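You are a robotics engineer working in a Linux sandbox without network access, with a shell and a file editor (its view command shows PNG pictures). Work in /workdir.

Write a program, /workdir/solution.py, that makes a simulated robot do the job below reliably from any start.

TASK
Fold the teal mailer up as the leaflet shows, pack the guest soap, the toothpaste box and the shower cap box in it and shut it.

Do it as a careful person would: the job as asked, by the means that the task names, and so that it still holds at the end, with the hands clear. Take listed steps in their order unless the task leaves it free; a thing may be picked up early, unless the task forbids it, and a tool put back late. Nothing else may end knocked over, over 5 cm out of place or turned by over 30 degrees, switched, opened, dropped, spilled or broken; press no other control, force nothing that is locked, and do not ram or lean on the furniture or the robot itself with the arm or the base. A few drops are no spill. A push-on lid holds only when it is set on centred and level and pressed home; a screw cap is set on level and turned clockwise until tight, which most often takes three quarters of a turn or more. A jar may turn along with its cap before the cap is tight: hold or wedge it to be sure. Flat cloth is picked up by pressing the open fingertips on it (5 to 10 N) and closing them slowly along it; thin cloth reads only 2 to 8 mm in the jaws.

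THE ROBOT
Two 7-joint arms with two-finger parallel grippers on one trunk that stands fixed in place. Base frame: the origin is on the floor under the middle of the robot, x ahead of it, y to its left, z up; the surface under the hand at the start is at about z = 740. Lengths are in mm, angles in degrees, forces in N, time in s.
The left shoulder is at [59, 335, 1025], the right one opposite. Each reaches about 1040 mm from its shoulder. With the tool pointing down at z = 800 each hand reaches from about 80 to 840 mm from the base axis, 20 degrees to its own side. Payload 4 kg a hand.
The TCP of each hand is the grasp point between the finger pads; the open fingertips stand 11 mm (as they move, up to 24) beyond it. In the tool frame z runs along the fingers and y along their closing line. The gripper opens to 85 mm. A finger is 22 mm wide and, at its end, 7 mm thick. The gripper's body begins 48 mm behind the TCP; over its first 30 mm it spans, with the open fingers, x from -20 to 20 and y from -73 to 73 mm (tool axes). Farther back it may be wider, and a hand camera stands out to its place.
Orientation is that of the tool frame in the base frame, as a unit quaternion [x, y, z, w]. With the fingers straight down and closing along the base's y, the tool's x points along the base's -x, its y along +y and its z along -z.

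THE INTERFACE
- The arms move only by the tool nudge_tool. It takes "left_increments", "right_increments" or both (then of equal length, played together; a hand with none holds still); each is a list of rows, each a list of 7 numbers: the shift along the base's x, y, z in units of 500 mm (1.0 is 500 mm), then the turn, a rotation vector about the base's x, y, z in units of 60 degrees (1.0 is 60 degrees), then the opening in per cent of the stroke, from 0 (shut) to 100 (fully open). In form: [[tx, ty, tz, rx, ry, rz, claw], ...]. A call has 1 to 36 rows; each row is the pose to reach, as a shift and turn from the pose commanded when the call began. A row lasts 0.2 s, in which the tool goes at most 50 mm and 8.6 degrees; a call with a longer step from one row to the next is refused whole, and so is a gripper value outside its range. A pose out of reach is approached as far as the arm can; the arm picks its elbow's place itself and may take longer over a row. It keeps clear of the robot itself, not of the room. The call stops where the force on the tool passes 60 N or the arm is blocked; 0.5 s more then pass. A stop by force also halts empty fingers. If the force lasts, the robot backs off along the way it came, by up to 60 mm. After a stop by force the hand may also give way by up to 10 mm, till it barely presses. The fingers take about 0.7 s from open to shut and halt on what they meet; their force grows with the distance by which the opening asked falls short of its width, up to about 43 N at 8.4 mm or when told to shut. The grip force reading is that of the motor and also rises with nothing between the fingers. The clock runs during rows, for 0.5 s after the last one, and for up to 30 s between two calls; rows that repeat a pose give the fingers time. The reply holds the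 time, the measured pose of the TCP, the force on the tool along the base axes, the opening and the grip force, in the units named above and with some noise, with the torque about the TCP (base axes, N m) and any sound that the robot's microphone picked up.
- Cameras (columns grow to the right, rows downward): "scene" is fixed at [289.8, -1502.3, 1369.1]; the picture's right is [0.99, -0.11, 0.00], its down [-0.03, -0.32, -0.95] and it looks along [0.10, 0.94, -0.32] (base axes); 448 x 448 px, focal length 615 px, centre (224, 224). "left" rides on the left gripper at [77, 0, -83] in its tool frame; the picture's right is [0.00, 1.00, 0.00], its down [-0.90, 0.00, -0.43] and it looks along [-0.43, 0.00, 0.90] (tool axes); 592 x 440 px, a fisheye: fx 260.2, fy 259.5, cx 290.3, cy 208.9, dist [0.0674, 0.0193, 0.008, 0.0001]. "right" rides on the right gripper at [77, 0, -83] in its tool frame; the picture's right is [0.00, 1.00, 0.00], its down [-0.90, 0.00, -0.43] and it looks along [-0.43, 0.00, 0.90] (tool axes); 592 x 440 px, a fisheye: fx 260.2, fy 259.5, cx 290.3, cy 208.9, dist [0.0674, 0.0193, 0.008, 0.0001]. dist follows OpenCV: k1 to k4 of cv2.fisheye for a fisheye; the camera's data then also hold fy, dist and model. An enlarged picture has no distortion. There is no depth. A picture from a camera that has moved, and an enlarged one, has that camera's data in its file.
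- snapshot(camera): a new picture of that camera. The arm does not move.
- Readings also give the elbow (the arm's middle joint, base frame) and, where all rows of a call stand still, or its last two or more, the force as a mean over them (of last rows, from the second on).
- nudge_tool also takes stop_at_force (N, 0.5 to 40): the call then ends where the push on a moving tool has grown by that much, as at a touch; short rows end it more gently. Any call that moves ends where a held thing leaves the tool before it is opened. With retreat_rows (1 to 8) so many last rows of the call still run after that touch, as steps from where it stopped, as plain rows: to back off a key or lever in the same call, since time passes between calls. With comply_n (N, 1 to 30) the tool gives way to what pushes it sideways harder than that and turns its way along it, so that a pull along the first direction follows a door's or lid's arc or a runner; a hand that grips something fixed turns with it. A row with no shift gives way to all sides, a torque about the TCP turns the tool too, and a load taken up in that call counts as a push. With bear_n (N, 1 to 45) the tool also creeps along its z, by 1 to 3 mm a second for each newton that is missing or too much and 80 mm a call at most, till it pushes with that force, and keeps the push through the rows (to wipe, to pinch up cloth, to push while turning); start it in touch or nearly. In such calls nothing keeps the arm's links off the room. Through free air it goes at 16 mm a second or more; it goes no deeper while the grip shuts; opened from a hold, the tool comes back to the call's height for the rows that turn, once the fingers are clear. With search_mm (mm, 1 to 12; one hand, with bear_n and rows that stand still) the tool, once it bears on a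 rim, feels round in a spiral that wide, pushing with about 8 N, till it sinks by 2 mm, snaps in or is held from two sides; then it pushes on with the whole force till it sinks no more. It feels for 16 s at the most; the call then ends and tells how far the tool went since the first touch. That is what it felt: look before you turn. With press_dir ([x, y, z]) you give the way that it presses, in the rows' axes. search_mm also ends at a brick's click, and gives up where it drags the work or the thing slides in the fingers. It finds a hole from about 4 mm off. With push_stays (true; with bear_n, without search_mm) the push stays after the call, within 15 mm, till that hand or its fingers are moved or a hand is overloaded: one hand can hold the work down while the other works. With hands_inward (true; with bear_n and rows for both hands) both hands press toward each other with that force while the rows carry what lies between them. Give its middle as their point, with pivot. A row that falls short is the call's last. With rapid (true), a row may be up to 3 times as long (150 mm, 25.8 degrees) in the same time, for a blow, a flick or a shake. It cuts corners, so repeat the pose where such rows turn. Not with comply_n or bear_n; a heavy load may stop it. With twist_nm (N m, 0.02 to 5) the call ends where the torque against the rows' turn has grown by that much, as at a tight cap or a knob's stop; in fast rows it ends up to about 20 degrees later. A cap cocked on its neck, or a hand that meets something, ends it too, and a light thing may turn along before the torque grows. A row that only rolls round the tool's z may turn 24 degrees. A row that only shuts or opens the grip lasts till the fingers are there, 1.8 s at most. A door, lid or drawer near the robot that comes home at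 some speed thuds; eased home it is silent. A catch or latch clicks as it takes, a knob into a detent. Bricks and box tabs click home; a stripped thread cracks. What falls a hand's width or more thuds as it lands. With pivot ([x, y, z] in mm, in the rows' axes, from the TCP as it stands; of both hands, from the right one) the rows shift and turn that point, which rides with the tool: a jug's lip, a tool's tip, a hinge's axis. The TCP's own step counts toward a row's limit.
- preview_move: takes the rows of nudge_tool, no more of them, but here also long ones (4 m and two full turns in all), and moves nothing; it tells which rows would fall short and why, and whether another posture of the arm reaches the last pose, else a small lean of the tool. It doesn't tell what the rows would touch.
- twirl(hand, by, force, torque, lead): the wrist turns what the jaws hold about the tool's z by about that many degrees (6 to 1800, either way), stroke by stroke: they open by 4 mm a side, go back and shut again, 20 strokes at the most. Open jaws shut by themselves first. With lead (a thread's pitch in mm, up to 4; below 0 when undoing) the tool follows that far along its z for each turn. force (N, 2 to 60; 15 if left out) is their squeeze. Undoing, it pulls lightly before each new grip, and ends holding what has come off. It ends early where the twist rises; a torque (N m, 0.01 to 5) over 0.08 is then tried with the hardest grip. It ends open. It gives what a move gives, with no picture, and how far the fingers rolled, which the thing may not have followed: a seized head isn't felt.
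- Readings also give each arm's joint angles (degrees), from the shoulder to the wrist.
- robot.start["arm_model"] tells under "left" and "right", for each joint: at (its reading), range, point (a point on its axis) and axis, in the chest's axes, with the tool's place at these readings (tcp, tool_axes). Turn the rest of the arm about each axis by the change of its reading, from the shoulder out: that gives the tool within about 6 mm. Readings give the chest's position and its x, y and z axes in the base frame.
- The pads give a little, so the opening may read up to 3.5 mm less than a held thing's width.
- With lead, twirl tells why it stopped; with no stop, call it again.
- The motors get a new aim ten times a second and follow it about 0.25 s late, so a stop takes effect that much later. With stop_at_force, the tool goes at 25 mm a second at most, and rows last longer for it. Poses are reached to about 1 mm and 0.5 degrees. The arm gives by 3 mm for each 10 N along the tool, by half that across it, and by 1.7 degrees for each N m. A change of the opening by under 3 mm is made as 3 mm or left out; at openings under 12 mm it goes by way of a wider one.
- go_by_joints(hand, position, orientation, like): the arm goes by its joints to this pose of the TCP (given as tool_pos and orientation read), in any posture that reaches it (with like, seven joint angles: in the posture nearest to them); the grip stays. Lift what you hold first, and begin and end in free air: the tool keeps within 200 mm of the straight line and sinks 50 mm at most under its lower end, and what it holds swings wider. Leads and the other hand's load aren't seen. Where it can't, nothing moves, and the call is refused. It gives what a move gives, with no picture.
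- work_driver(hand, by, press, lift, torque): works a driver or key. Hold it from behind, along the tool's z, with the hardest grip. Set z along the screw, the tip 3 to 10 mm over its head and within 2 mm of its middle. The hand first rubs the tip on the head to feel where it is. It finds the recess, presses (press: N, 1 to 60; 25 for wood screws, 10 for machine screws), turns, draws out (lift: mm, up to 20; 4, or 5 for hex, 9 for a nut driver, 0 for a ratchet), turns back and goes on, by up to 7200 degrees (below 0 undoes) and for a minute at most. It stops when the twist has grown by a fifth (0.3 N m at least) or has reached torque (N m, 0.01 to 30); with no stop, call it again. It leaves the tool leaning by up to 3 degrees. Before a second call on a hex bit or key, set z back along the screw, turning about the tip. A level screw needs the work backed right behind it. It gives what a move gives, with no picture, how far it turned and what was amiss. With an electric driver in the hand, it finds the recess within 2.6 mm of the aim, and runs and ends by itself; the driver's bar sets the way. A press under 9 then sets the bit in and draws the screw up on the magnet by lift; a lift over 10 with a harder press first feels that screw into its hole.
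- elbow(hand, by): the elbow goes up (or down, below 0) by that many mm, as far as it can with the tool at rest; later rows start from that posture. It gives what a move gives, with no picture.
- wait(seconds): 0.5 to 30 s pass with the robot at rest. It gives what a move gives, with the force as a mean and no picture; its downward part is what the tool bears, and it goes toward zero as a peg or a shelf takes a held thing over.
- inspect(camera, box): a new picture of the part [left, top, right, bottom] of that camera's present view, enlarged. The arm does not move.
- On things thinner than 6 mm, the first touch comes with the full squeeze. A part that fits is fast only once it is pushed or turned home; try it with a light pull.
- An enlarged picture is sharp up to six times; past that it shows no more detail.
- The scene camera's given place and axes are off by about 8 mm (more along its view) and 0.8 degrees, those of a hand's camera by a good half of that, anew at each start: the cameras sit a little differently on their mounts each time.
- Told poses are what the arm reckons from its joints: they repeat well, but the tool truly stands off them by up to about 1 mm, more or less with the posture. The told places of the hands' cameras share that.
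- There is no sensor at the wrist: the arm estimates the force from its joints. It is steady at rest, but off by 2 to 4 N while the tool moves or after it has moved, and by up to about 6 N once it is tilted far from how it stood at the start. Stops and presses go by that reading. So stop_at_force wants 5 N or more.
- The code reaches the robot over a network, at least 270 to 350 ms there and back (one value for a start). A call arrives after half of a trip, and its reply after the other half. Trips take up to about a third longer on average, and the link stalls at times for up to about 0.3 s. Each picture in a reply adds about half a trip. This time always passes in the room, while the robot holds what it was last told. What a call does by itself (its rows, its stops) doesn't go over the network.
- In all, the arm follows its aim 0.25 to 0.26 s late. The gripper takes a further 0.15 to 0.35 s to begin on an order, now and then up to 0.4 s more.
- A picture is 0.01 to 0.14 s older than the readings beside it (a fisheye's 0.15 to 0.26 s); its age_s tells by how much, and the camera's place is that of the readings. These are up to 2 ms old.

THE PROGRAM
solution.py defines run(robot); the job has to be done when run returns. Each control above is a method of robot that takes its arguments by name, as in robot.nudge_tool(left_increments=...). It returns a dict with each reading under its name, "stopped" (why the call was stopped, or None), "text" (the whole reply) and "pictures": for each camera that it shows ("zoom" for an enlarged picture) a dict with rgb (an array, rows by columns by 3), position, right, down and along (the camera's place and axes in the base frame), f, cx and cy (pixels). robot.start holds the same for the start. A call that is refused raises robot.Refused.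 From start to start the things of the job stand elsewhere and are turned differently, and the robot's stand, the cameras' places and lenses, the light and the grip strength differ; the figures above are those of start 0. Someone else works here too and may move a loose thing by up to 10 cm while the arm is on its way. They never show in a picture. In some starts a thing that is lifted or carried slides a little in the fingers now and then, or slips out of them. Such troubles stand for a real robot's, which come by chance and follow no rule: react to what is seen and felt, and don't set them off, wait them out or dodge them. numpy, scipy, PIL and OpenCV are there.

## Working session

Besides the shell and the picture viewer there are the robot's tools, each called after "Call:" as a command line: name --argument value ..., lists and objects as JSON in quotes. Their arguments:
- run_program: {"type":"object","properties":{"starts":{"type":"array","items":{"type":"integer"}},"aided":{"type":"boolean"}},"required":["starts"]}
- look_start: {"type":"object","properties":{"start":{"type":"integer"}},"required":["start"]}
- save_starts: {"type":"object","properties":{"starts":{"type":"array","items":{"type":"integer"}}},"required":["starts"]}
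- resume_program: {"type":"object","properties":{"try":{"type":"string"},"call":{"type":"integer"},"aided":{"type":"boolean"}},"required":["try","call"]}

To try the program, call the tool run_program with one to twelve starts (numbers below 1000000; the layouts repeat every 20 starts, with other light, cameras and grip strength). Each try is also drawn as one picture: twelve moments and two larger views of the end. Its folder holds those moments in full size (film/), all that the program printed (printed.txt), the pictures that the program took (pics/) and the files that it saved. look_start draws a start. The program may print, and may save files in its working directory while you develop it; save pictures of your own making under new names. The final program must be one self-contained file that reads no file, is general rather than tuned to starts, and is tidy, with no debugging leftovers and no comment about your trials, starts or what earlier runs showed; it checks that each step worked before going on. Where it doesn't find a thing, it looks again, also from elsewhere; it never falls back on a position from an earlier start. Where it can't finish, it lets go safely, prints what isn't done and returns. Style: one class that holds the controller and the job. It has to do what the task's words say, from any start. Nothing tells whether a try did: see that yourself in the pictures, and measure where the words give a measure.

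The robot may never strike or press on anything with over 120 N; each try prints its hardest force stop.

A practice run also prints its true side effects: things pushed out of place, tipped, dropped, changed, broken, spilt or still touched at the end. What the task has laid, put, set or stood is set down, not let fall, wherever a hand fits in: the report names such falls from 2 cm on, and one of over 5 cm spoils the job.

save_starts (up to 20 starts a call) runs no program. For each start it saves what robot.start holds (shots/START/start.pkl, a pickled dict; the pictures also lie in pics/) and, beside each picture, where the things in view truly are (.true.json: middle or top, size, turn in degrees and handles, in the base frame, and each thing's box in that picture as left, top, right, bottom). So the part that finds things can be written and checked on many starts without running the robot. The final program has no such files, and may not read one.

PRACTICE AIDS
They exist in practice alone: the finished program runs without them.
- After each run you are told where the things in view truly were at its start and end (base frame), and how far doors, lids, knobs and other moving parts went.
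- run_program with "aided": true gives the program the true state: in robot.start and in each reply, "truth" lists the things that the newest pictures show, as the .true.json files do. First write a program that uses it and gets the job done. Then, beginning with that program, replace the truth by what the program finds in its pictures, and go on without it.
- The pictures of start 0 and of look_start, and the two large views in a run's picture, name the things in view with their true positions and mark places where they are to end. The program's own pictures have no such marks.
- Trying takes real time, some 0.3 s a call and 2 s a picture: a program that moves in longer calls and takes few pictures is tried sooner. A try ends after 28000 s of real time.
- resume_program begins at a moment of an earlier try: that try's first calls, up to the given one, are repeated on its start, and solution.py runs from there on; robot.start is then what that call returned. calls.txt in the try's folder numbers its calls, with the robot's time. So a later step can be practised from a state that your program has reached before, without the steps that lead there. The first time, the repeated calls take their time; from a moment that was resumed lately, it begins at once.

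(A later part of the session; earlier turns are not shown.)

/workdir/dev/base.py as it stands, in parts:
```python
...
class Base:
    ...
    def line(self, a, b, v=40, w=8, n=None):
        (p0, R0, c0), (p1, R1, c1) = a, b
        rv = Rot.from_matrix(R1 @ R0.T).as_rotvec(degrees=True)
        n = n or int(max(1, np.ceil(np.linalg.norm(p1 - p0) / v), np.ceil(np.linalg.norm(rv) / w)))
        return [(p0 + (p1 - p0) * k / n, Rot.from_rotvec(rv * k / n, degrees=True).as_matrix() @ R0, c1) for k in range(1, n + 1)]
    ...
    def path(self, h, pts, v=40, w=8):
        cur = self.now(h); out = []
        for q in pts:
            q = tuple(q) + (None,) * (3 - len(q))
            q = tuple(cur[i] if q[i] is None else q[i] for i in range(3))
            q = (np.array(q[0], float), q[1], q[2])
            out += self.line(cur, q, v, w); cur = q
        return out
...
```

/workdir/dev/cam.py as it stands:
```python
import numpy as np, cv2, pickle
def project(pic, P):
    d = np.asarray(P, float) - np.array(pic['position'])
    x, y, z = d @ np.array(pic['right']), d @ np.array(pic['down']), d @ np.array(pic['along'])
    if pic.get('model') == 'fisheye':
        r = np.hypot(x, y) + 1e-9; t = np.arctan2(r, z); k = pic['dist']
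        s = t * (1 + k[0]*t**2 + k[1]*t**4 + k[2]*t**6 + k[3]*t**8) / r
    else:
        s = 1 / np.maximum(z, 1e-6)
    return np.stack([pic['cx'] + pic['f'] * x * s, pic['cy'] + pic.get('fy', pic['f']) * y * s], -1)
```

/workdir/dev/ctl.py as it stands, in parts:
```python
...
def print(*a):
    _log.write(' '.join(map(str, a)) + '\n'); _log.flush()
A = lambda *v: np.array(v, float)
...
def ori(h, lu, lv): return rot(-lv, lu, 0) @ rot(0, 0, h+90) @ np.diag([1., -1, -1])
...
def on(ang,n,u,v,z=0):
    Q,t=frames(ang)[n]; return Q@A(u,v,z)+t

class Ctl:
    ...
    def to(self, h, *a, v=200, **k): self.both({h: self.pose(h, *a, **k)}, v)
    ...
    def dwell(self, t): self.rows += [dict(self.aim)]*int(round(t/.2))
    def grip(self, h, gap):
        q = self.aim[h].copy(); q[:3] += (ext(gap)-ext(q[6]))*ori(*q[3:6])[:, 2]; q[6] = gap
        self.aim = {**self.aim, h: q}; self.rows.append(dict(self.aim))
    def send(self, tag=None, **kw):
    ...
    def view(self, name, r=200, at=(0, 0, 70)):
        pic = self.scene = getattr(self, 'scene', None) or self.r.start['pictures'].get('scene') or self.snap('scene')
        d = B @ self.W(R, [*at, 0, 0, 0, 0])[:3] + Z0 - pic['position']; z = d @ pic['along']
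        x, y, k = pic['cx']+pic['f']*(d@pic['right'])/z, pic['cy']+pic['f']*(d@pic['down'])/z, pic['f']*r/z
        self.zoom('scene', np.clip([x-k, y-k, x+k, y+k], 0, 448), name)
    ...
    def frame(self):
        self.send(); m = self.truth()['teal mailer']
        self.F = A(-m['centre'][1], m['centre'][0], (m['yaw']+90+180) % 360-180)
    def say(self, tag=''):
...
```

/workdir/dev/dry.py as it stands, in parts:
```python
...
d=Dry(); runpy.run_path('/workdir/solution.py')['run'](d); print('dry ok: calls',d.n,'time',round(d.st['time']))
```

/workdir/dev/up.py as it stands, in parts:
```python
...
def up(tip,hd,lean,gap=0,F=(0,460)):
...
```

```bash
cd /workdir
cat > dev/s8.py <<'EOF'
def pad(p, hd, lean, gap, way):
    y = ori(hd, *lean)[:, 1]
    return dict(p=A(*p) - np.sign(y @ A(*way))*gap/2*y, hd=hd, lean=lean, gap=gap)
FRONT, BACK, IN, OUT = (0, -1, 0), (0, 1, 0), (-1, 0, 0), (1, 0, 0)
def straddle(l, f, sl=45, sf=42):
    a = dict(back=90, lid=l, flap=f); r = on(a, 'lid', 10, 223.4-sl, -1.4); p = on(a, 'flap', 10, 223.4+sf, -1.4); d = r-p
    return dict(p=(r+p)/2, hd=-90, lean=(0, -np.degrees(np.arctan2(d[2], d[1]))), gap=np.linalg.norm(d))
def run(robot):
    b = Ctl(robot); b.frame(); b.flip = -1; b.say()
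    b.to(L, (180, -15, 130), lean=(45, 0)); b.to(L, **pad((125, -15, 100), 180, (40, 0), 14, IN)); b.to(L, **pad((94, -15, 78), 180, (40, 0), 14, IN)); b.dwell(.2); b.to(L, by=(0, 0, -15), v=30); b.send('hold')
    b.grip(R, 30); b.dwell(.4); b.to(R, (55, -60, 80), lean=(15, -15)); b.to(R, (55, -90, 230)); b.send('free')
    def push(l, ln, s=178.4, g=85): b.to(R, **pad(on(dict(back=90, lid=l), 'lid', 10, s, -1.4), -90, (0, ln), g, BACK), v=80)
    b.to(R, **pad((10, 70, 215), -90, (0, 8), 85, BACK)); b.to(R, **pad((10, 70, 160), -90, (0, 8), 85, BACK))
    push(0, 10, 195); push(15, 10, 195); b.send('15'); push(30, 10, 192); b.send('30'); push(45, 10, 185); b.send('45'); b.view('v_1', 130)
    for l, f in [(45, 80), (45, 95), (45, 110), (52, 110), (58, 110), (64, 109)]:
        b.to(R, **straddle(l, f, 40), v=60); b.dwell(.2); b.send('%d %d' % (l, f))
        if l in (52, 64): b.view('v_2%d' % l, 130)
    push(64, -22, 183.4); b.dwell(.4); b.send('opened')
    for l, ln in [(75, -10), (85, 0), (90, 0), (93, 0), (96, 0)]: push(l, ln, 183.4); b.send('l%d' % l)
    b.to(R, by=(0, 0, 60), v=60); b.dwell(2); b.send('off'); b.view('v_3', 130)
    b.to(R, (10, -35, 130), hd=180, gap=60); b.to(R, z=75, v=60); b.to(R, (10, -42, 72))
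    for z in (64, 60, 56): b.to(R, z=z, v=30); b.send('home')
    b.to(R, z=120, v=60); b.to(L, by=(20, 0, 40)); b.send('off'); b.dwell(7); b.send('later'); b.view('v_4', 130)
EOF
cat dev/ctl.py dev/s8.py > solution.py; timeout 200 python3 dev/dry.py 480 90 | head
```

```text
dry ok: calls 25 time 61
```

Call:
resume_program --try "028_start16" --call 168 --aided true

```text
start 16: the program ran to its end; ended at 419 s after 29 calls; force stops 0; side effects: guest box lid is still touched; guest box flap is still touched; picture: runs/029_start16/film.png
truly, at the start (base frame, mm): teal mailer middle [564.0, -80.0, 741.0], turned -85.0 degrees; guest soap middle [512.0, 222.0, 749.0], turned 129.0 degrees; teal mailer inside top [568.0, -79.0, 743.0], turned -85.0 degrees; toothpaste box middle [547.0, -421.0, 749.0], turned 103.0 degrees; shower cap box middle [728.0, 238.0, 748.0], turned 96.0 degrees; teal mailer right front ear middle [489.0, -205.0, 741.0], turned to -0.0 degrees (shut 90.0, open 0.0); teal mailer right outer wall middle [574.0, -209.0, 741.0], turned to -0.0 degrees (shut 90.0, open 0.0); teal mailer right wall top middle [577.0, -244.0, 741.0], turned to 0.0 degrees (shut 90.0, open 0.0); teal mailer front wall middle [478.0, -86.0, 741.0], turned to 0.0 degrees (shut 90.0, open 0.0); teal mailer right inner wall middle [580.0, -278.0, 741.0], turned to 0.0 degrees (shut 90.0, open 0.0); teal mailer right back ear middle [658.0, -191.0, 741.0], turned to 0.0 degrees (shut 90.0, open 0.0); teal mailer left inner wall middle [548.0, 119.0, 741.0], turned to 0.0 degrees (shut 90.0, open 0.0); teal mailer back wall middle [650.0, -73.0, 741.0], turned to -0.0 degrees (shut 90.0, open 0.0); teal mailer left wall top middle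 [551.0, 85.0, 741.0], turned to 0.0 degrees (shut 90.0, open 0.0); teal mailer left outer wall middle [554.0, 50.0, 741.0], turned to -0.0 degrees (shut 90.0, open 0.0); teal mailer left front ear middle [470.0, 32.0, 741.0], turned to -0.0 degrees (shut 90.0, open 0.0)
truly, at the end (base frame, mm): teal mailer middle [604.0, 73.0, 760.0], turned 166.0 degrees; guest soap middle [529.0, 251.0, 749.0], turned 159.0 degrees; teal mailer inside top [603.0, 69.0, 760.0], turned 166.0 degrees; toothpaste box middle [547.0, -421.0, 749.0], turned 103.0 degrees; shower cap box middle [728.0, 238.0, 748.0], turned 96.0 degrees; teal mailer lid middle [573.0, -21.0, 853.0], turned to -26.5 degrees (shut 90.0, open 0.0); teal mailer tuck flap middle [565.0, -29.0, 911.0], turned to 91.9 degrees (shut 90.0, open 0.0); teal mailer right lid wing middle [495.0, 17.0, 860.0], turned to 98.6 degrees (shut 90.0, open 0.0); teal mailer right wall top middle [504.0, 86.0, 813.0], turned to 85.7 degrees (shut 90.0, open 0.0); teal mailer right outer wall middle [505.0, 91.0, 782.0], turned to 89.6 degrees (shut 90.0, open 0.0); teal mailer right inner wall middle [512.0, 89.0, 784.0], turned to 93.7 degrees (shut 90.0, open 0.0); teal mailer left lid wing middle [656.0, -23.0, 875.0], turned to 99.0 degrees (shut 90.0, open 0.0); teal mailer back wall middle [588.0, 15.0, 781.0], turned to 89.1 degrees (shut 90.0, open 0.0); teal mailer front wall middle [612.0, 120.0, 800.0], turned to 89.9 degrees (shut 90.0, open 0.0); teal mailer left wall top middle [688.0, 40.0, 830.0], turned to 88.8 degrees (shut 90.0, open 0.0); teal mailer left inner wall middle [688.0, 46.0, 799.0], turned to 90.6 degrees (shut 90.0, open 0.0)
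truly, parts that move: teal mailer right front ear turns from 90 (shut) to 0 (open) degrees: -0 at the start, -0 to 91 on the way, 89.5 at the end; teal mailer right outer wall turns from 90 (shut) to 0 (open) degrees: -0 at the start, -0 to 90.4 on the way, 89.6 at the end; teal mailer right wall top turns from 90 (shut) to 0 (open) degrees: 0 at the start, 0 to 86 on the way, 85.7 at the end; teal mailer front wall turns from 90 (shut) to 0 (open) degrees: 0 at the start, 0 to 90.2 on the way, 89.9 at the end; teal mailer right inner wall turns from 90 (shut) to 0 (open) degrees: 0 at the start, 0 to 93.7 on the way, 93.7 at the end; teal mailer right back ear turns from 90 (shut) to 0 (open) degrees: 0 at the start, 0 to 0 on the way, 0 at the end; teal mailer left inner wall turns from 90 (shut) to 0 (open) degrees: 0 at the start, 0 to 90.6 on the way, 90.6 at the end; teal mailer back wall turns from 90 (shut) to 0 (open) degrees: -0 at the start, -0 to 91.2 on the way, 89.1 at the end
```

```bash
cd /workdir; dev/lg; dev/mont 'v_*'
```

```text
21:41
 t=363 L(163,29,160) F(-2,1,-2) w80 R(51,-54,32) F(-2,-0,3) w3 M(2,482,1,180) t0 | llw=104 l=-3 rlw=99
hold t=368 L(99,-15,60) F(-0,2,3) w15 R(51,-54,32) F(-1,-1,4) w3 M(2,482,0,180) t0 | llw=105 rlw=99
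free t=372 L(99,-15,60) F(-1,2,4) w15 R(55,-89,228) F(-1,0,-1) w30 M(2,479,0,178) t0 | llw=99 rlw=99 tf=76
15 t=375 L(99,-16,60) F(-1,1,3) w15 R(10,-6,145) F(-0,0,-0) w85 M(4,490,1,183) t0 | llw=99 l=6 rlw=99 tf=76
30 t=376 L(99,-16,60) F(-1,2,2) w15 R(10,-23,135) F(-1,-0,-1) w85 M(5,512,1,195) t0 | llw=99 l=5 rlw=99 tf=76
45 t=377 L(99,-16,60) F(-1,2,2) w15 R(9,-33,121) F(-0,3,5) w86 M(4,521,0,198) t0 | llw=99 l=8 rlw=99 tf=80
45 80 t=380 L(99,-16,60) F(-1,1,2) w15 R(10,-22,116) F(2,2,4) w71 M(3,523,1,197) t0 | llw=99 l=3 rlw=99 tf=98
45 95 t=382 L(99,-16,60) F(-1,1,2) w15 R(9,-19,112) F(0,2,5) w68 M(3,525,0,194) t0 | llw=99 l=4 rlw=99 tf=104
45 110 t=384 L(99,-16,60) F(-0,0,2) w15 R(10,-15,110) F(0,3,5) w66 M(3,525,0,193) t0 | llw=99 l=5 rlw=99 tf=112
52 110 t=385 L(99,-16,60) F(-0,0,1) w15 R(8,-20,106) F(-1,4,14) w66 M(3,527,0,193) t0 | llw=99 l=12 rlw=99 tf=113
58 110 t=387 L(99,-16,60) F(-0,0,2) w15 R(7,-24,103) F(-3,2,18) w66 M(3,527,0,193) t0 | llw=99 l=18 rlw=99 tf=113
64 109 t=388 L(99,-15,60) F(-1,0,1) w15 R(6,-29,96) F(-5,-1,20) w65 M(4,526,0,192) t0 | llw=99 l=26 rlw=99 tf=113
opened t=391 L(99,-15,59) F(-0,1,1) w15 R(10,-45,82) F(-1,-1,9) w85 M(8,513,0,187) t0 | llw=99 l=42 rlw=99 tf=83
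l75 t=392 L(99,-15,59) F(1,2,1) w14 R(9,-48,87) F(3,7,22) w86 M(7,515,0,188) t0 | llw=99 l=40 rlw=99 tf=79
l85 t=393 L(100,-16,59) F(1,-0,1) w14 R(7,-49,95) F(5,10,39) w86 M(6,518,0,187) t0 | llw=99 l=32 rlw=99 tf=79
l90 t=394 L(100,-15,60) F(1,0,0) w14 R(7,-50,94) F(9,14,47) w86 M(6,518,0,187) t0 | llw=99 l=33 rlw=99 tf=78
l93 t=395 L(99,-15,60) F(1,0,0) w14 R(7,-50,94) F(9,13,51) w86 M(6,518,0,187) t0 | llw=99 l=34 rlw=99 tf=78
l96 t=396 L(99,-15,60) F(1,0,-0) w14 R(7,-50,93) F(9,12,54) w86 M(6,518,0,187) t0 | llw=99 l=34 rlw=99 tf=78
off t=400 L(99,-15,58) F(-0,2,-1) w14 R(10,-53,117) F(1,1,-0) w85 M(7,529,0,189) t0 | llw=99 l=20 rlw=99 tf=76
home t=405 L(100,-15,61) F(3,3,5) w14 R(17,-61,101) F(16,-11,47) w76 M(-65,607,12,252) t7 | llw=99 l=-50 riw=94 rlw=99 tf=116
home t=406 L(100,-15,61) F(3,3,5) w14 R(18,-64,99) F(19,-14,50) w76 M(-66,606,10,253) t6 | llw=99 l=-51 riw=94 rlw=99 tf=116
  TEXT stops so far: 1
  stopped: stopped in row 1 (right hand): the arm was blocked; the commanded pose is now the measured one
home t=408 L(104,-12,62) F(2,5,1) w14 R(18,-66,96) F(0,-2,2) w72 M(-73,602,5,254) t3 | llw=99 l=-51 riw=94 rlw=99 tf=114
  TEXT stops so far: 1
off t=410 L(122,-15,101) F(-2,2,-2) w13 R(19,-66,119) F(0,-0,1) w65 M(-71,604,19,256) t11 | llw=99 l=-26 riw=94 rlw=99 tf=92
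later t=418 L(122,-15,101) F(-2,2,-2) w13 R(18,-66,119) F(0,-0,1) w65 M(-73,604,19,256) t11 | llw=99 l=-26 riw=94 rlw=99 tf=92
197 418.7 s inspect
['v_1.png', 'v_252.png', 'v_264.png', 'v_3.png', 'v_4.png']
```

View /workdir/pics/a.png

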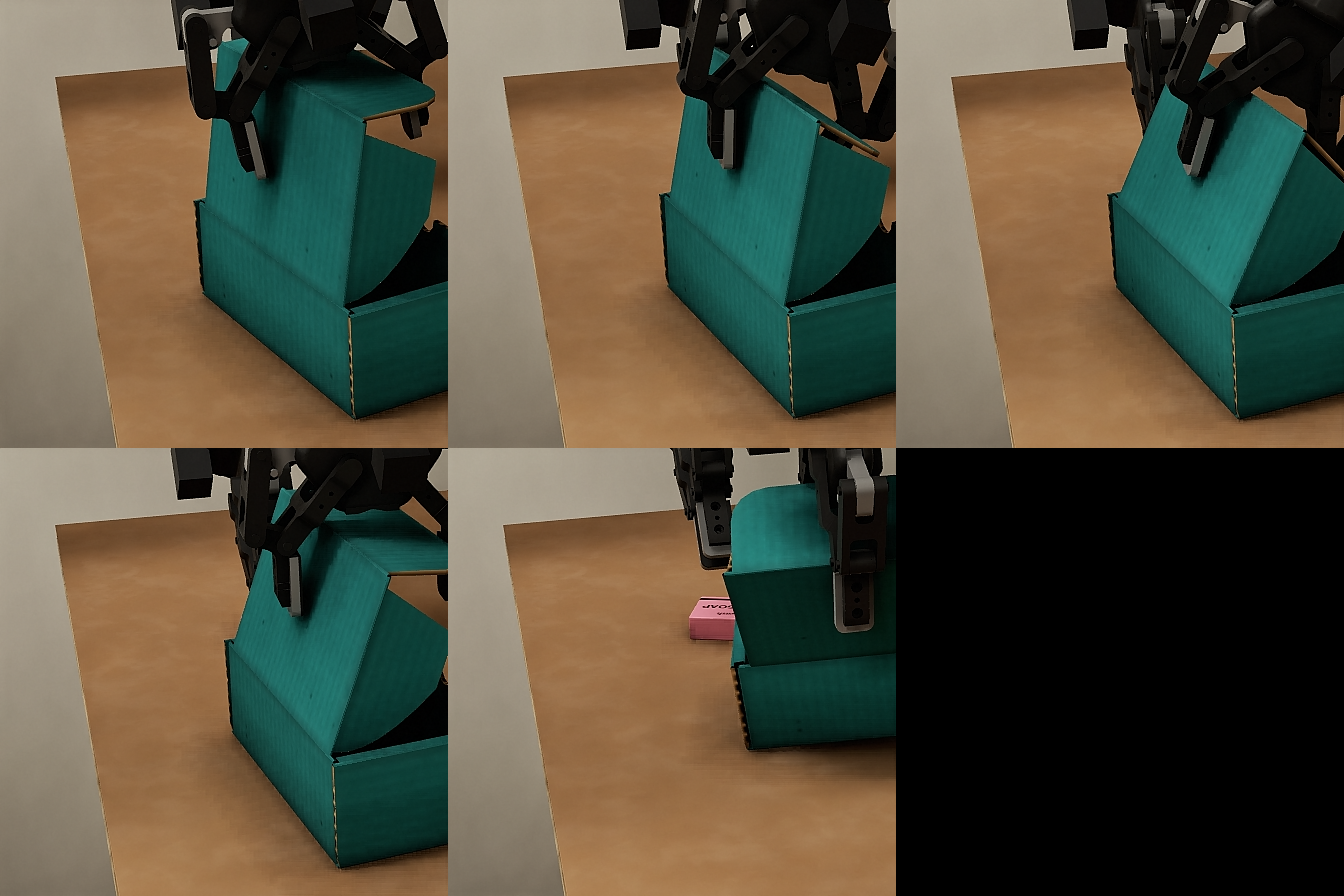

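```bash
cd /workdir; cat > dev/s8.py <<'EOF'
def pad(p, hd, lean, gap, way):
    y = ori(hd, *lean)[:, 1]
    return dict(p=A(*p) - np.sign(y @ A(*way))*gap/2*y, hd=hd, lean=lean, gap=gap)
FRONT, BACK, IN, OUT = (0, -1, 0), (0, 1, 0), (-1, 0, 0), (1, 0, 0)
def straddle(l, f, more=0, up=0, sl=38, sf=42):
    a = dict(back=90, lid=l, flap=f); r = on(a, 'lid', 0, 223.4-sl, -1.4); p = on(a, 'flap', 0, 223.4+sf, -1.4); d = r-p
    return dict(p=(r+p)/2+[0, 0, up], hd=-90, lean=(0, -np.degrees(np.arctan2(d[2], d[1]))), gap=np.linalg.norm(d)+more)
def run(robot):
    b = Ctl(robot); b.frame(); b.flip = -1; b.say()
    b.to(L, (220, -15, 150), lean=(30, 0))
    b.grip(R, 20); b.dwell(.4); b.to(R, (55, -60, 80), lean=(15, -15)); b.to(R, (55, -90, 230)); b.send('free'); b.frame()
    b.to(R, **straddle(0, 113, 10, 65)); b.to(R, **straddle(0, 113, 10, 30)); b.to(R, **straddle(0, 113, 10), v=50); b.send('on')
    b.to(R, **straddle(0, 113, -4)); b.dwell(.8); b.send('clamp'); print(b.s['right_grip_force'])
    for l in range(8, 65, 8):
        b.to(R, **straddle(l, 113, -4), v=60)
        if l % 16 == 0: b.send('%d' % l)
    b.view('v_1', 130)
    def push(l, ln, s=185.4, g=58): b.to(R, **pad(on(dict(back=90, lid=l), 'lid', 0, s, -1.4), -90, (0, ln), g, BACK), v=60)
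    push(65, -34); b.dwell(.6); b.send('opened')
    if b.T['teal mailer lid']['now'] < 55: return
    for l, ln in [(68, -15), (75, -5), (85, 0), (90, 0), (93, 0), (96, 0)]: push(l, ln); b.send('l%d' % l)
    b.to(R, by=(0, 0, 60), v=60); b.dwell(2); b.send('off'); b.view('v_3', 130)
    if b.T['teal mailer lid']['now'] < 65: return
    b.to(R, (0, -35, 130), hd=-179, gap=60); b.to(R, z=75, v=60); b.to(R, (0, -42, 72))
    for z in (64, 60, 56): b.to(R, z=z, v=30); b.send('home')
    b.to(R, z=120, v=60); b.send('off'); b.dwell(7); b.send('later'); b.view('v_4', 130)
EOF
cat dev/ctl.py dev/s8.py > solution.py; python3 - <<'EOF'
import sys; sys.path.insert(0,'dev')
from up import *
np.set_printoptions(suppress=True,precision=0)
for F in ((0,480),(-80,460),(-150,430)):
  for tip,lean in [((0,-35,209),(0,-29)),((0,-35,144),(0,-29)),((0,28,82),(0,35))]:
    q,P=up(tip,-90,lean,46,F); print(F,tip,q,P[5])
EOF
```

```text
(0, 480) (0, -35, 209) [  63.   20.    9.  106.   31.   41. -166.] [ 284.   -0. 1239.]
(0, 480) (0, -35, 144) [  64.   26.   12.  111.   37.   31. -174.] [ 285.   -0. 1174.]
(0, 480) (0, 28, 82) [  28.   75.    7.   23.  -23.  114. -118.] [ 698.   -0. 1093.]
(-80, 460) (0, -35, 209) [  68.   27.    7.   95.   30.   49. -170.] [ 265.   80. 1239.]
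(-80, 460) (0, -35, 144) [  69.   32.    8.  100.   34.   40. -178.] [ 265.   80. 1174.]
(-80, 460) (0, 28, 82) [  21.   97.   36.  -43.  -74.  134. -158.] [ 672.   70. 1097.]
(-150, 430) (0, -35, 209) [  73.   33.    6.   83.   29.   56. -174.] [ 235.  150. 1239.]
(-150, 430) (0, -35, 144) [  74.   37.    6.   89.   32.   48. -180.] [ 235.  150. 1174.]
(-150, 430) (0, 28, 82) [  33.   86.   58.  -15.  -90.  121. -148.] [ 620.  123. 1111.]
```

Call:
resume_program --try "028_start16" --call 168 --aided true

```text
start 16: the program ran to its end; ended at 410 s after 24 calls; force stops 0; side effects: none; picture: runs/030_start16/film.png
truly, at the start (base frame, mm): teal mailer middle [564.0, -80.0, 741.0], turned -85.0 degrees; guest soap middle [512.0, 222.0, 749.0], turned 129.0 degrees; teal mailer inside top [568.0, -79.0, 743.0], turned -85.0 degrees; toothpaste box middle [547.0, -421.0, 749.0], turned 103.0 degrees; shower cap box middle [728.0, 238.0, 748.0], turned 96.0 degrees; teal mailer right front ear middle [489.0, -205.0, 741.0], turned to -0.0 degrees (shut 90.0, open 0.0); teal mailer right outer wall middle [574.0, -209.0, 741.0], turned to -0.0 degrees (shut 90.0, open 0.0); teal mailer right wall top middle [577.0, -244.0, 741.0], turned to 0.0 degrees (shut 90.0, open 0.0); teal mailer front wall middle [478.0, -86.0, 741.0], turned to 0.0 degrees (shut 90.0, open 0.0); teal mailer right inner wall middle [580.0, -278.0, 741.0], turned to 0.0 degrees (shut 90.0, open 0.0); teal mailer right back ear middle [658.0, -191.0, 741.0], turned to 0.0 degrees (shut 90.0, open 0.0); teal mailer left inner wall middle [548.0, 119.0, 741.0], turned to 0.0 degrees (shut 90.0, open 0.0); teal mailer back wall middle [650.0, -73.0, 741.0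], turned to -0.0 degrees (shut 90.0, open 0.0); teal mailer left wall top middle [551.0, 85.0, 741.0], turned to 0.0 degrees (shut 90.0, open 0.0); teal mailer left outer wall middle [554.0, 50.0, 741.0], turned to -0.0 degrees (shut 90.0, open 0.0); teal mailer left front ear middle [470.0, 32.0, 741.0], turned to -0.0 degrees (shut 90.0, open 0.0)
truly, at the end (base frame, mm): teal mailer middle [487.0, -5.0, 741.0], turned 88.0 degrees; guest soap middle [529.0, 251.0, 749.0], turned 159.0 degrees; toothpaste box middle [547.0, -421.0, 749.0], turned 103.0 degrees; shower cap box middle [728.0, 238.0, 748.0], turned 96.0 degrees; teal mailer lid middle [487.0, -4.0, 802.0], turned to 91.3 degrees (shut 90.0, open 0.0); teal mailer front wall middle [542.0, -6.0, 773.0], turned to 89.2 degrees (shut 90.0, open 0.0); teal mailer tuck flap middle [539.0, -6.0, 772.0], turned to 88.3 degrees (shut 90.0, open 0.0); teal mailer left wall top middle [485.0, -100.0, 805.0], turned to 89.0 degrees (shut 90.0, open 0.0); teal mailer right wall top middle [490.0, 91.0, 805.0], turned to 86.0 degrees (shut 90.0, open 0.0); teal mailer left lid wing middle [484.0, -88.0, 779.0], turned to 99.0 degrees (shut 90.0, open 0.0); teal mailer right lid wing middle [489.0, 79.0, 779.0], turned to 98.8 degrees (shut 90.0, open 0.0); teal mailer back wall middle [434.0, -3.0, 773.0], turned to 91.2 degrees (shut 90.0, open 0.0); teal mailer right inner wall middle [490.0, 87.0, 774.0], turned to 93.4 degrees (shut 90.0, open 0.0); teal mailer left inner wall middle [485.0, -96.0, 774.0], turned to 90.4 degrees (shut 90.0, open 0.0); teal mailer left outer wall middle [485.0, -103.0, 773.0], turned to 89.6 degrees (shut 90.0, open 0.0); teal mailer right outer wall middle [490.0, 94.0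, 773.0], turned to 89.6 degrees (shut 90.0, open 0.0)
truly, parts that move: teal mailer right front ear turns from 90 (shut) to 0 (open) degrees: -0 at the start, -0 to 89.5 on the way, 89.5 at the end; teal mailer right outer wall turns from 90 (shut) to 0 (open) degrees: -0 at the start, -0 to 89.6 on the way, 89.6 at the end; teal mailer right wall top turns from 90 (shut) to 0 (open) degrees: 0 at the start, 0 to 86 on the way, 86 at the end; teal mailer front wall turns from 90 (shut) to 0 (open) degrees: 0 at the start, 0 to 90 on the way, 89.2 at the end; teal mailer right inner wall turns from 90 (shut) to 0 (open) degrees: 0 at the start, 0 to 93.4 on the way, 93.4 at the end; teal mailer right back ear turns from 90 (shut) to 0 (open) degrees: 0 at the start, 0 to 0 on the way, 0 at the end; teal mailer left inner wall turns from 90 (shut) to 0 (open) degrees: 0 at the start, 0 to 90.4 on the way, 90.4 at the end; teal mailer back wall turns from 90 (shut) to 0 (open) degrees: -0 at the start, -0 to 91.2 on the way, 91.2 at the end
```

```bash
cd /workdir; dev/lg; dev/mont 'v_*'
```

```text
21:43
 t=363 L(163,29,160) F(-2,1,-2) w80 R(51,-54,32) F(-2,-0,3) w3 M(2,482,1,180) t0 | llw=104 l=-3 rlw=99
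free t=368 L(220,-15,150) F(-1,3,-1) w80 R(55,-89,229) F(0,-0,-1) w20 M(4,479,0,178) t0 | llw=99 rlw=99 tf=76
on t=371 L(222,-11,150) F(-1,2,-1) w80 R(-0,36,142) F(-2,-1,1) w57 M(4,477,0,178) t0 | llw=99 rlw=99 tf=107
clamp t=372 L(222,-11,150) F(-1,2,-1) w80 R(-0,36,143) F(-1,-2,0) w43 M(4,478,0,178) t0 | llw=99 rlw=99 tf=115
1.8
16 t=374 L(222,-11,150) F(-1,3,-0) w80 R(-1,15,136) F(0,1,3) w43 M(4,480,0,178) t0 | llw=99 l=13 rlw=99 tf=116
32 t=375 L(222,-10,150) F(-1,3,-1) w80 R(-1,-4,123) F(0,-0,6) w43 M(3,481,0,178) t0 | llw=99 l=29 rlw=99 tf=116
48 t=376 L(222,-10,150) F(-1,2,-2) w80 R(-1,-18,104) F(-2,-0,4) w43 M(3,480,0,178) t0 | llw=99 l=46 rlw=99 tf=115
64 t=378 L(222,-11,150) F(-1,2,-1) w80 R(-0,-25,83) F(-3,1,4) w43 M(3,477,0,178) t0 | llw=99 l=63 rlw=99 tf=113
opened t=380 L(222,-10,150) F(-1,2,-1) w80 R(-1,-30,77) F(-2,2,4) w59 M(3,478,3,178) t3 | llw=99 l=64 rlw=99 tf=109
l68 t=382 L(222,-11,150) F(-1,2,-1) w80 R(-0,-35,83) F(-2,1,2) w58 M(4,487,0,178) t0 | llw=99 l=63 rlw=99 tf=105
l75 t=383 L(222,-11,150) F(-1,2,-1) w80 R(-0,-39,81) F(-2,-0,4) w58 M(4,488,0,178) t0 | llw=99 l=70 rlw=99 tf=103
l85 t=384 L(222,-10,150) F(-1,2,-1) w80 R(0,-41,71) F(-1,-0,3) w58 M(4,488,0,178) t0 | llw=99 l=83 rlw=99 tf=96
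l90 t=385 L(222,-11,150) F(-1,2,-1) w80 R(-0,-42,66) F(-1,-0,5) w58 M(4,488,0,178) t0 | llw=99 l=89 rlw=99 tf=91
l93 t=386 L(222,-10,150) F(-1,2,-1) w80 R(0,-42,63) F(-1,-0,5) w58 M(4,488,0,178) t0 | llw=99 l=91 rlw=99 tf=88
l96 t=387 L(222,-10,150) F(-1,2,-1) w80 R(0,-42,63) F(0,0,10) w59 M(4,488,0,178) t0 | llw=99 l=91 rlw=99 tf=88
off t=391 L(222,-11,150) F(-1,2,-1) w80 R(-0,-42,117) F(-1,1,-0) w58 M(4,487,0,178) t0 | llw=99 l=91 rlw=99 tf=88
home t=396 L(222,-11,150) F(-1,2,-1) w80 R(-0,-42,63) F(-1,0,1) w61 M(4,487,0,178) t0 | llw=99 l=91 rlw=99 tf=88
home t=399 L(222,-10,150) F(-1,2,-1) w80 R(-1,-42,62) F(-0,1,6) w60 M(4,487,0,178) t0 | llw=99 l=91 rlw=99 tf=88
home t=400 L(222,-10,150) F(-1,2,-1) w80 R(-1,-42,62) F(1,3,11) w60 M(4,487,0,178) t0 | llw=99 l=91 rlw=99 tf=88
off t=402 L(222,-11,150) F(-2,2,-1) w80 R(-0,-42,119) F(-1,-1,-0) w59 M(5,487,0,178) t0 | llw=99 l=91 rlw=99 tf=88
later t=409 L(222,-11,150) F(-1,2,-1) w80 R(-0,-42,118) F(-1,-1,-0) w59 M(5,487,0,178) t0 | llw=99 l=91 rlw=99 tf=88
192 409.8 s inspect
['v_1.png', 'v_3.png', 'v_4.png']
```

View /workdir/pics/a.png

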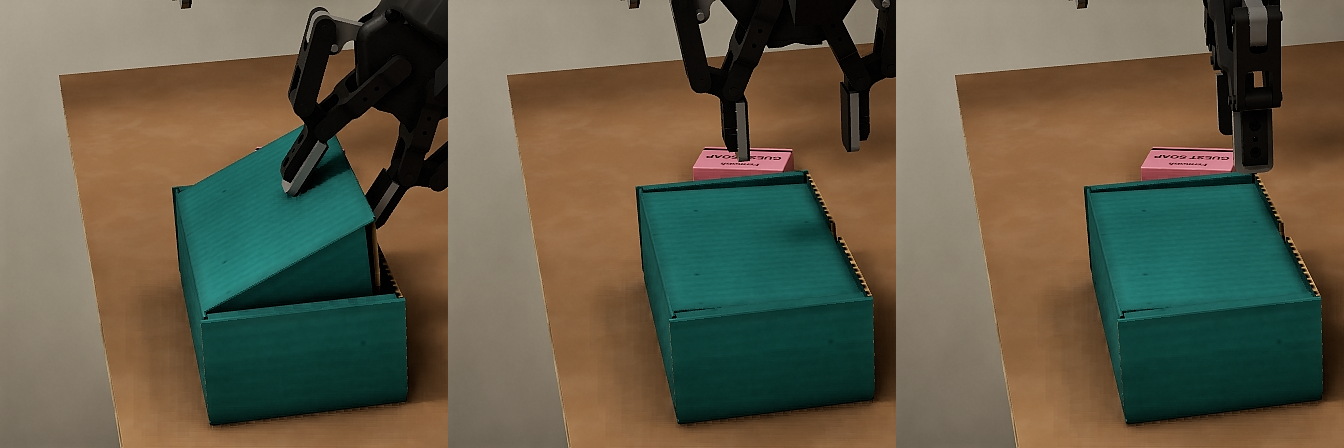

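```bash
cd /workdir
python3 - <<'EOF'
import json,collections
D=collections.defaultdict(set)
for n in range(20):
  for c in ('scene','left','right'):
    for t in json.load(open(f'shots/{n}/pics/000_{c}.true.json'))['things']:
        if t['name'] in('teal mailer','guest soap','toothpaste box','shower cap box') or 'mailer' not in t['name']: D[t['name']].add((tuple(t.get('size',())),t.get('centre',[0,0,0])[2]))
for k,v in D.items(): print(k,v)
import pickle,numpy as np
for n in range(0,20,3):
    S=pickle.load(open(f'shots/{n}/start.pkl','rb')); p=S['pictures']['left']; print(n,S['left_tool_pos'],S['right_tool_pos'],S['chest position'],p['f'],p['cx'],p['cy'],p['rgb'].shape,p['rgb'].dtype)
EOF
```

```text
teal mailer {((196.0, 109.0, 3.0), 741.0)}
guest soap {((68.0, 44.0, 18.0), 749.0)}
toothpaste box {((88.0, 26.0, 18.0), 749.0)}
shower cap box {((56.0, 42.0, 17.0), 748.0)}
0 [489.9, 234.8, 1054.8] [430.5, -161.0, 1072.9] [0.2, -0.1, 1024.9] 260.2 290.3 208.9 (440, 592, 3) uint8
3 [436.8, 144.3, 1074.9] [499.5, -213.5, 985.0] [0.0, -0.0, 1024.9] 260.2 290.3 208.9 (440, 592, 3) uint8
6 [460.8, 422.8, 1031.8] [375.5, -18.5, 1031.8] [0.1, 0.2, 1024.8] 260.2 290.3 208.9 (440, 592, 3) uint8
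9 [433.8, 152.7, 1056.3] [420.1, -187.3, 1070.9] [0.1, 0.0, 1024.8] 260.2 290.3 208.9 (440, 592, 3) uint8
12 [437.6, 142.4, 1066.9] [535.9, -238.4, 991.0] [0.0, -0.0, 1024.6] 260.2 290.3 208.9 (440, 592, 3) uint8
15 [508.8, 191.9, 1053.1] [501.4, -209.5, 1019.2] [-0.1, 0.0, 1024.8] 260.2 290.3 208.9 (440, 592, 3) uint8
18 [430.0, 163.0, 1078.9] [504.5, -202.1, 974.7] [0.1, -0.1, 1024.7] 260.2 290.3 208.9 (440, 592, 3) uint8
```

Call:
save_starts --starts '[20,21,22,23,24,25,26,27,28,29,30,31,32,33,34,35,36,37,38,39]'

```text
shots/20: start.pkl, pics/000_scene.true.json, pics/000_right.true.json, pics/000_left.true.json
shots/21: start.pkl, pics/000_scene.true.json, pics/000_right.true.json, pics/000_left.true.json
shots/22: start.pkl, pics/000_scene.true.json, pics/000_right.true.json, pics/000_left.true.json
shots/23: start.pkl, pics/000_scene.true.json, pics/000_right.true.json, pics/000_left.true.json
shots/24: start.pkl, pics/000_scene.true.json, pics/000_right.true.json, pics/000_left.true.json
shots/25: start.pkl, pics/000_scene.true.json, pics/000_right.true.json, pics/000_left.true.json
shots/26: start.pkl, pics/000_scene.true.json, pics/000_right.true.json, pics/000_left.true.json
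shots/27: start.pkl, pics/000_scene.true.json, pics/000_right.true.json, pics/000_left.true.json
shots/28: start.pkl, pics/000_scene.true.json, pics/000_right.true.json, pics/000_left.true.json
shots/29: start.pkl, pics/000_scene.true.json, pics/000_right.true.json, pics/000_left.true.json
shots/30: start.pkl, pics/000_scene.true.json, pics/000_right.true.json, pics/000_left.true.json
shots/31: start.pkl, pics/000_scene.true.json, pics/000_right.true.json, pics/000_left.true.json
shots/32: start.pkl, pics/000_scene.true.json, pics/000_right.true.json, pics/000_left.true.json
shots/33: start.pkl, pics/000_scene.true.json, pics/000_right.true.json, pics/000_left.true.json
shots/34: start.pkl, pics/000_scene.true.json, pics/000_right.true.json, pics/000_left.true.json
shots/35: start.pkl, pics/000_scene.true.json, pics/000_right.true.json, pics/000_left.true.json
shots/36: start.pkl, pics/000_scene.true.json, pics/000_right.true.json, pics/000_left.true.json
shots/37: start.pkl, pics/000_scene.true.json, pics/000_right.true.json, pics/000_left.true.json
shots/38: start.pkl, pics/000_scene.true.json, pics/000_right.true.json, pics/000_left.true.json
shots/39: start.pkl, pics/000_scene.true.json, pics/000_right.true.json, pics/000_left.true.json
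```

```bash
cd /workdir; cat > /tmp/c.py <<'EOF'
import sys,pickle,json; sys.path.insert(0,'dev')
from cam import *
import collections
D=collections.defaultdict(list); crops=[]
for n in range(40):
    S=pickle.load(open(f'shots/{n}/start.pkl','rb'))
    for c in ('left','right'):
        p=S['pictures'][c]; im=cv2.GaussianBlur(p['rgb'].astype(np.float32),(0,0),.7)
        L=np.log(im+12); ab=np.dstack([L[...,0]-L[...,1],L[...,1]-L[...,2],L[...,1]])
        m=(ab[...,0]>.1)&(im[...,0]>70); m[:120]=0; m[300:]=0; m[:,:150]=0; m[:,450:]=0
        T=np.median(ab[m],0); D['table abs'].append(T); D['table sd'].append(1.48*np.median(abs(ab[m]-T),0))
        m=ab[...,0]<-.4; D['teal abs'].append(np.median(ab[m],0))
        for t in json.load(open(f'shots/{n}/pics/000_{c}.true.json'))['things']:
            if t['name'] in('guest soap','toothpaste box','shower cap box'):
                l,tp,r,b=t['box']; 
                if (r-l)*(b-tp)<500: continue
                w,h=r-l,b-tp; q=ab[tp+h//4:b-h//4,l+w//4:r-w//4].reshape(-1,3)
                q=q[q[:,2]>=np.median(q[:,2])]; D[t['name']].append(np.median(q,0)-T)
                x,y=(l+r)//2,(tp+b)//2; crops.append(cv2.getRectSubPix(p['rgb'],(90,90),(x,y)))
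np.set_printoptions(precision=2,suppress=True)
for k,v in D.items(): print(k,len(v),*np.percentile(v,[0,10,50,90,100],axis=0).T)
crops=crops[:78]; cv2.imwrite('pics/a.png',np.vstack([np.hstack(crops[i:i+13]) for i in range(0,len(crops)-12,13)])[...,::-1])
EOF
python3 /tmp/c.py
```

```text
table abs 80 [0.22 0.26 0.32 0.37 0.43] [0.29 0.34 0.39 0.45 0.53] [4.43 4.54 4.81 4.99 5.14]
table sd 80 [0.02 0.02 0.03 0.04 0.05] [0.02 0.02 0.03 0.03 0.04] [0.06 0.09 0.13 0.19 0.23]
teal abs 80 [-0.89 -0.84 -0.79 -0.74 -0.71] [-0.02  0.03  0.07  0.13  0.17] [4.6  4.7  4.88 5.06 5.21]
guest soap 80 [nan nan nan nan nan] [nan nan nan nan nan] [nan nan nan nan nan]
toothpaste box 79 [nan nan nan nan nan] [nan nan nan nan nan] [nan nan nan nan nan]
shower cap box 79 [nan nan nan nan nan] [nan nan nan nan nan] [nan nan nan nan nan]
numpy/_core/fromnumeric.py:3860: RuntimeWarning: Mean of empty slice.
  return _methods._mean(a, axis=axis, dtype=dtype,
numpy/_core/_methods.py:144: RuntimeWarning: invalid value encountered in divide
  ret = ret.dtype.type(ret / rcount)
numpy/_core/_methods.py:136: RuntimeWarning: invalid value encountered in divide
  ret = um.true_divide(
```

View /workdir/pics/a.png

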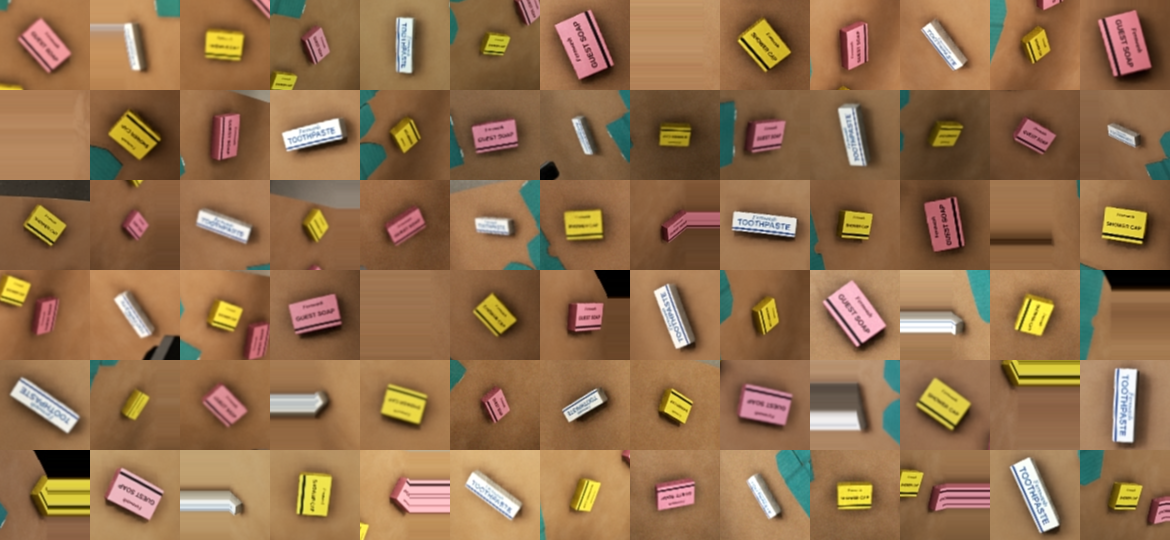

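```bash
cd /workdir; sed -i 's/np.percentile/np.nanpercentile/' /tmp/c.py; cat >> /tmp/c.py <<'EOF'
H=np.zeros((300,300,4))
for n in range(40):
    S=pickle.load(open(f'shots/{n}/start.pkl','rb'))
    for c in ('left','right'):
        p=S['pictures'][c]; im=cv2.GaussianBlur(p['rgb'].astype(np.float32),(0,0),.7)
        L=np.log(im+12); ab=np.dstack([L[...,0]-L[...,1],L[...,1]-L[...,2]])
        m=(ab[...,0]>.1)&(im[...,0]>70); m[:120]=0; m[300:]=0; m[:,:150]=0; m[:,450:]=0
        q=np.clip((ab-np.median(ab[m],0)).reshape(-1,2)*125+[200,120],0,299).astype(int); k=q[:,1]*300+q[:,0]
        for j in range(3): H[...,j]+=np.bincount(k,im[...,j].ravel(),90000).reshape(300,300)
        H[...,3]+=np.bincount(k,minlength=90000).reshape(300,300)
o=(H[...,:3]/(H[...,3:]+1e-6)).astype(np.uint8); o[H[...,3]<12]=255; o=cv2.resize(o,None,fx=2,fy=2,interpolation=0)
for a in np.arange(-1.4,1.3,.2):
    x=int(400+a*250); y=int(240+a*250); cv2.line(o,(x,0),(x,600),(200,200,255),1); cv2.line(o,(0,y),(600,y),(200,200,255),1); cv2.putText(o,'%.1f'%a,(x-12,12),0,.35,0); cv2.putText(o,'%.1f'%a,(0,y),0,.35,0)
cv2.imwrite('pics/a.png',o[...,::-1])
EOF
python3 /tmp/c.py 2>/dev/null | tail -3
```

```text
guest soap 80 [-0.06  0.02  0.1   0.19  0.25] [-0.5  -0.48 -0.46 -0.43 -0.4 ] [-0.27  0.02  0.26  0.41  0.53]
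toothpaste box 79 [-0.36 -0.36 -0.31 -0.27 -0.23] [-0.46 -0.43 -0.39 -0.29 -0.27] [0.27 0.42 0.56 0.74 0.84]
shower cap box 79 [-0.34 -0.25 -0.21 -0.16 -0.13] [0.52 0.63 0.76 0.85 0.91] [0.21 0.34 0.55 0.72 0.84]
```

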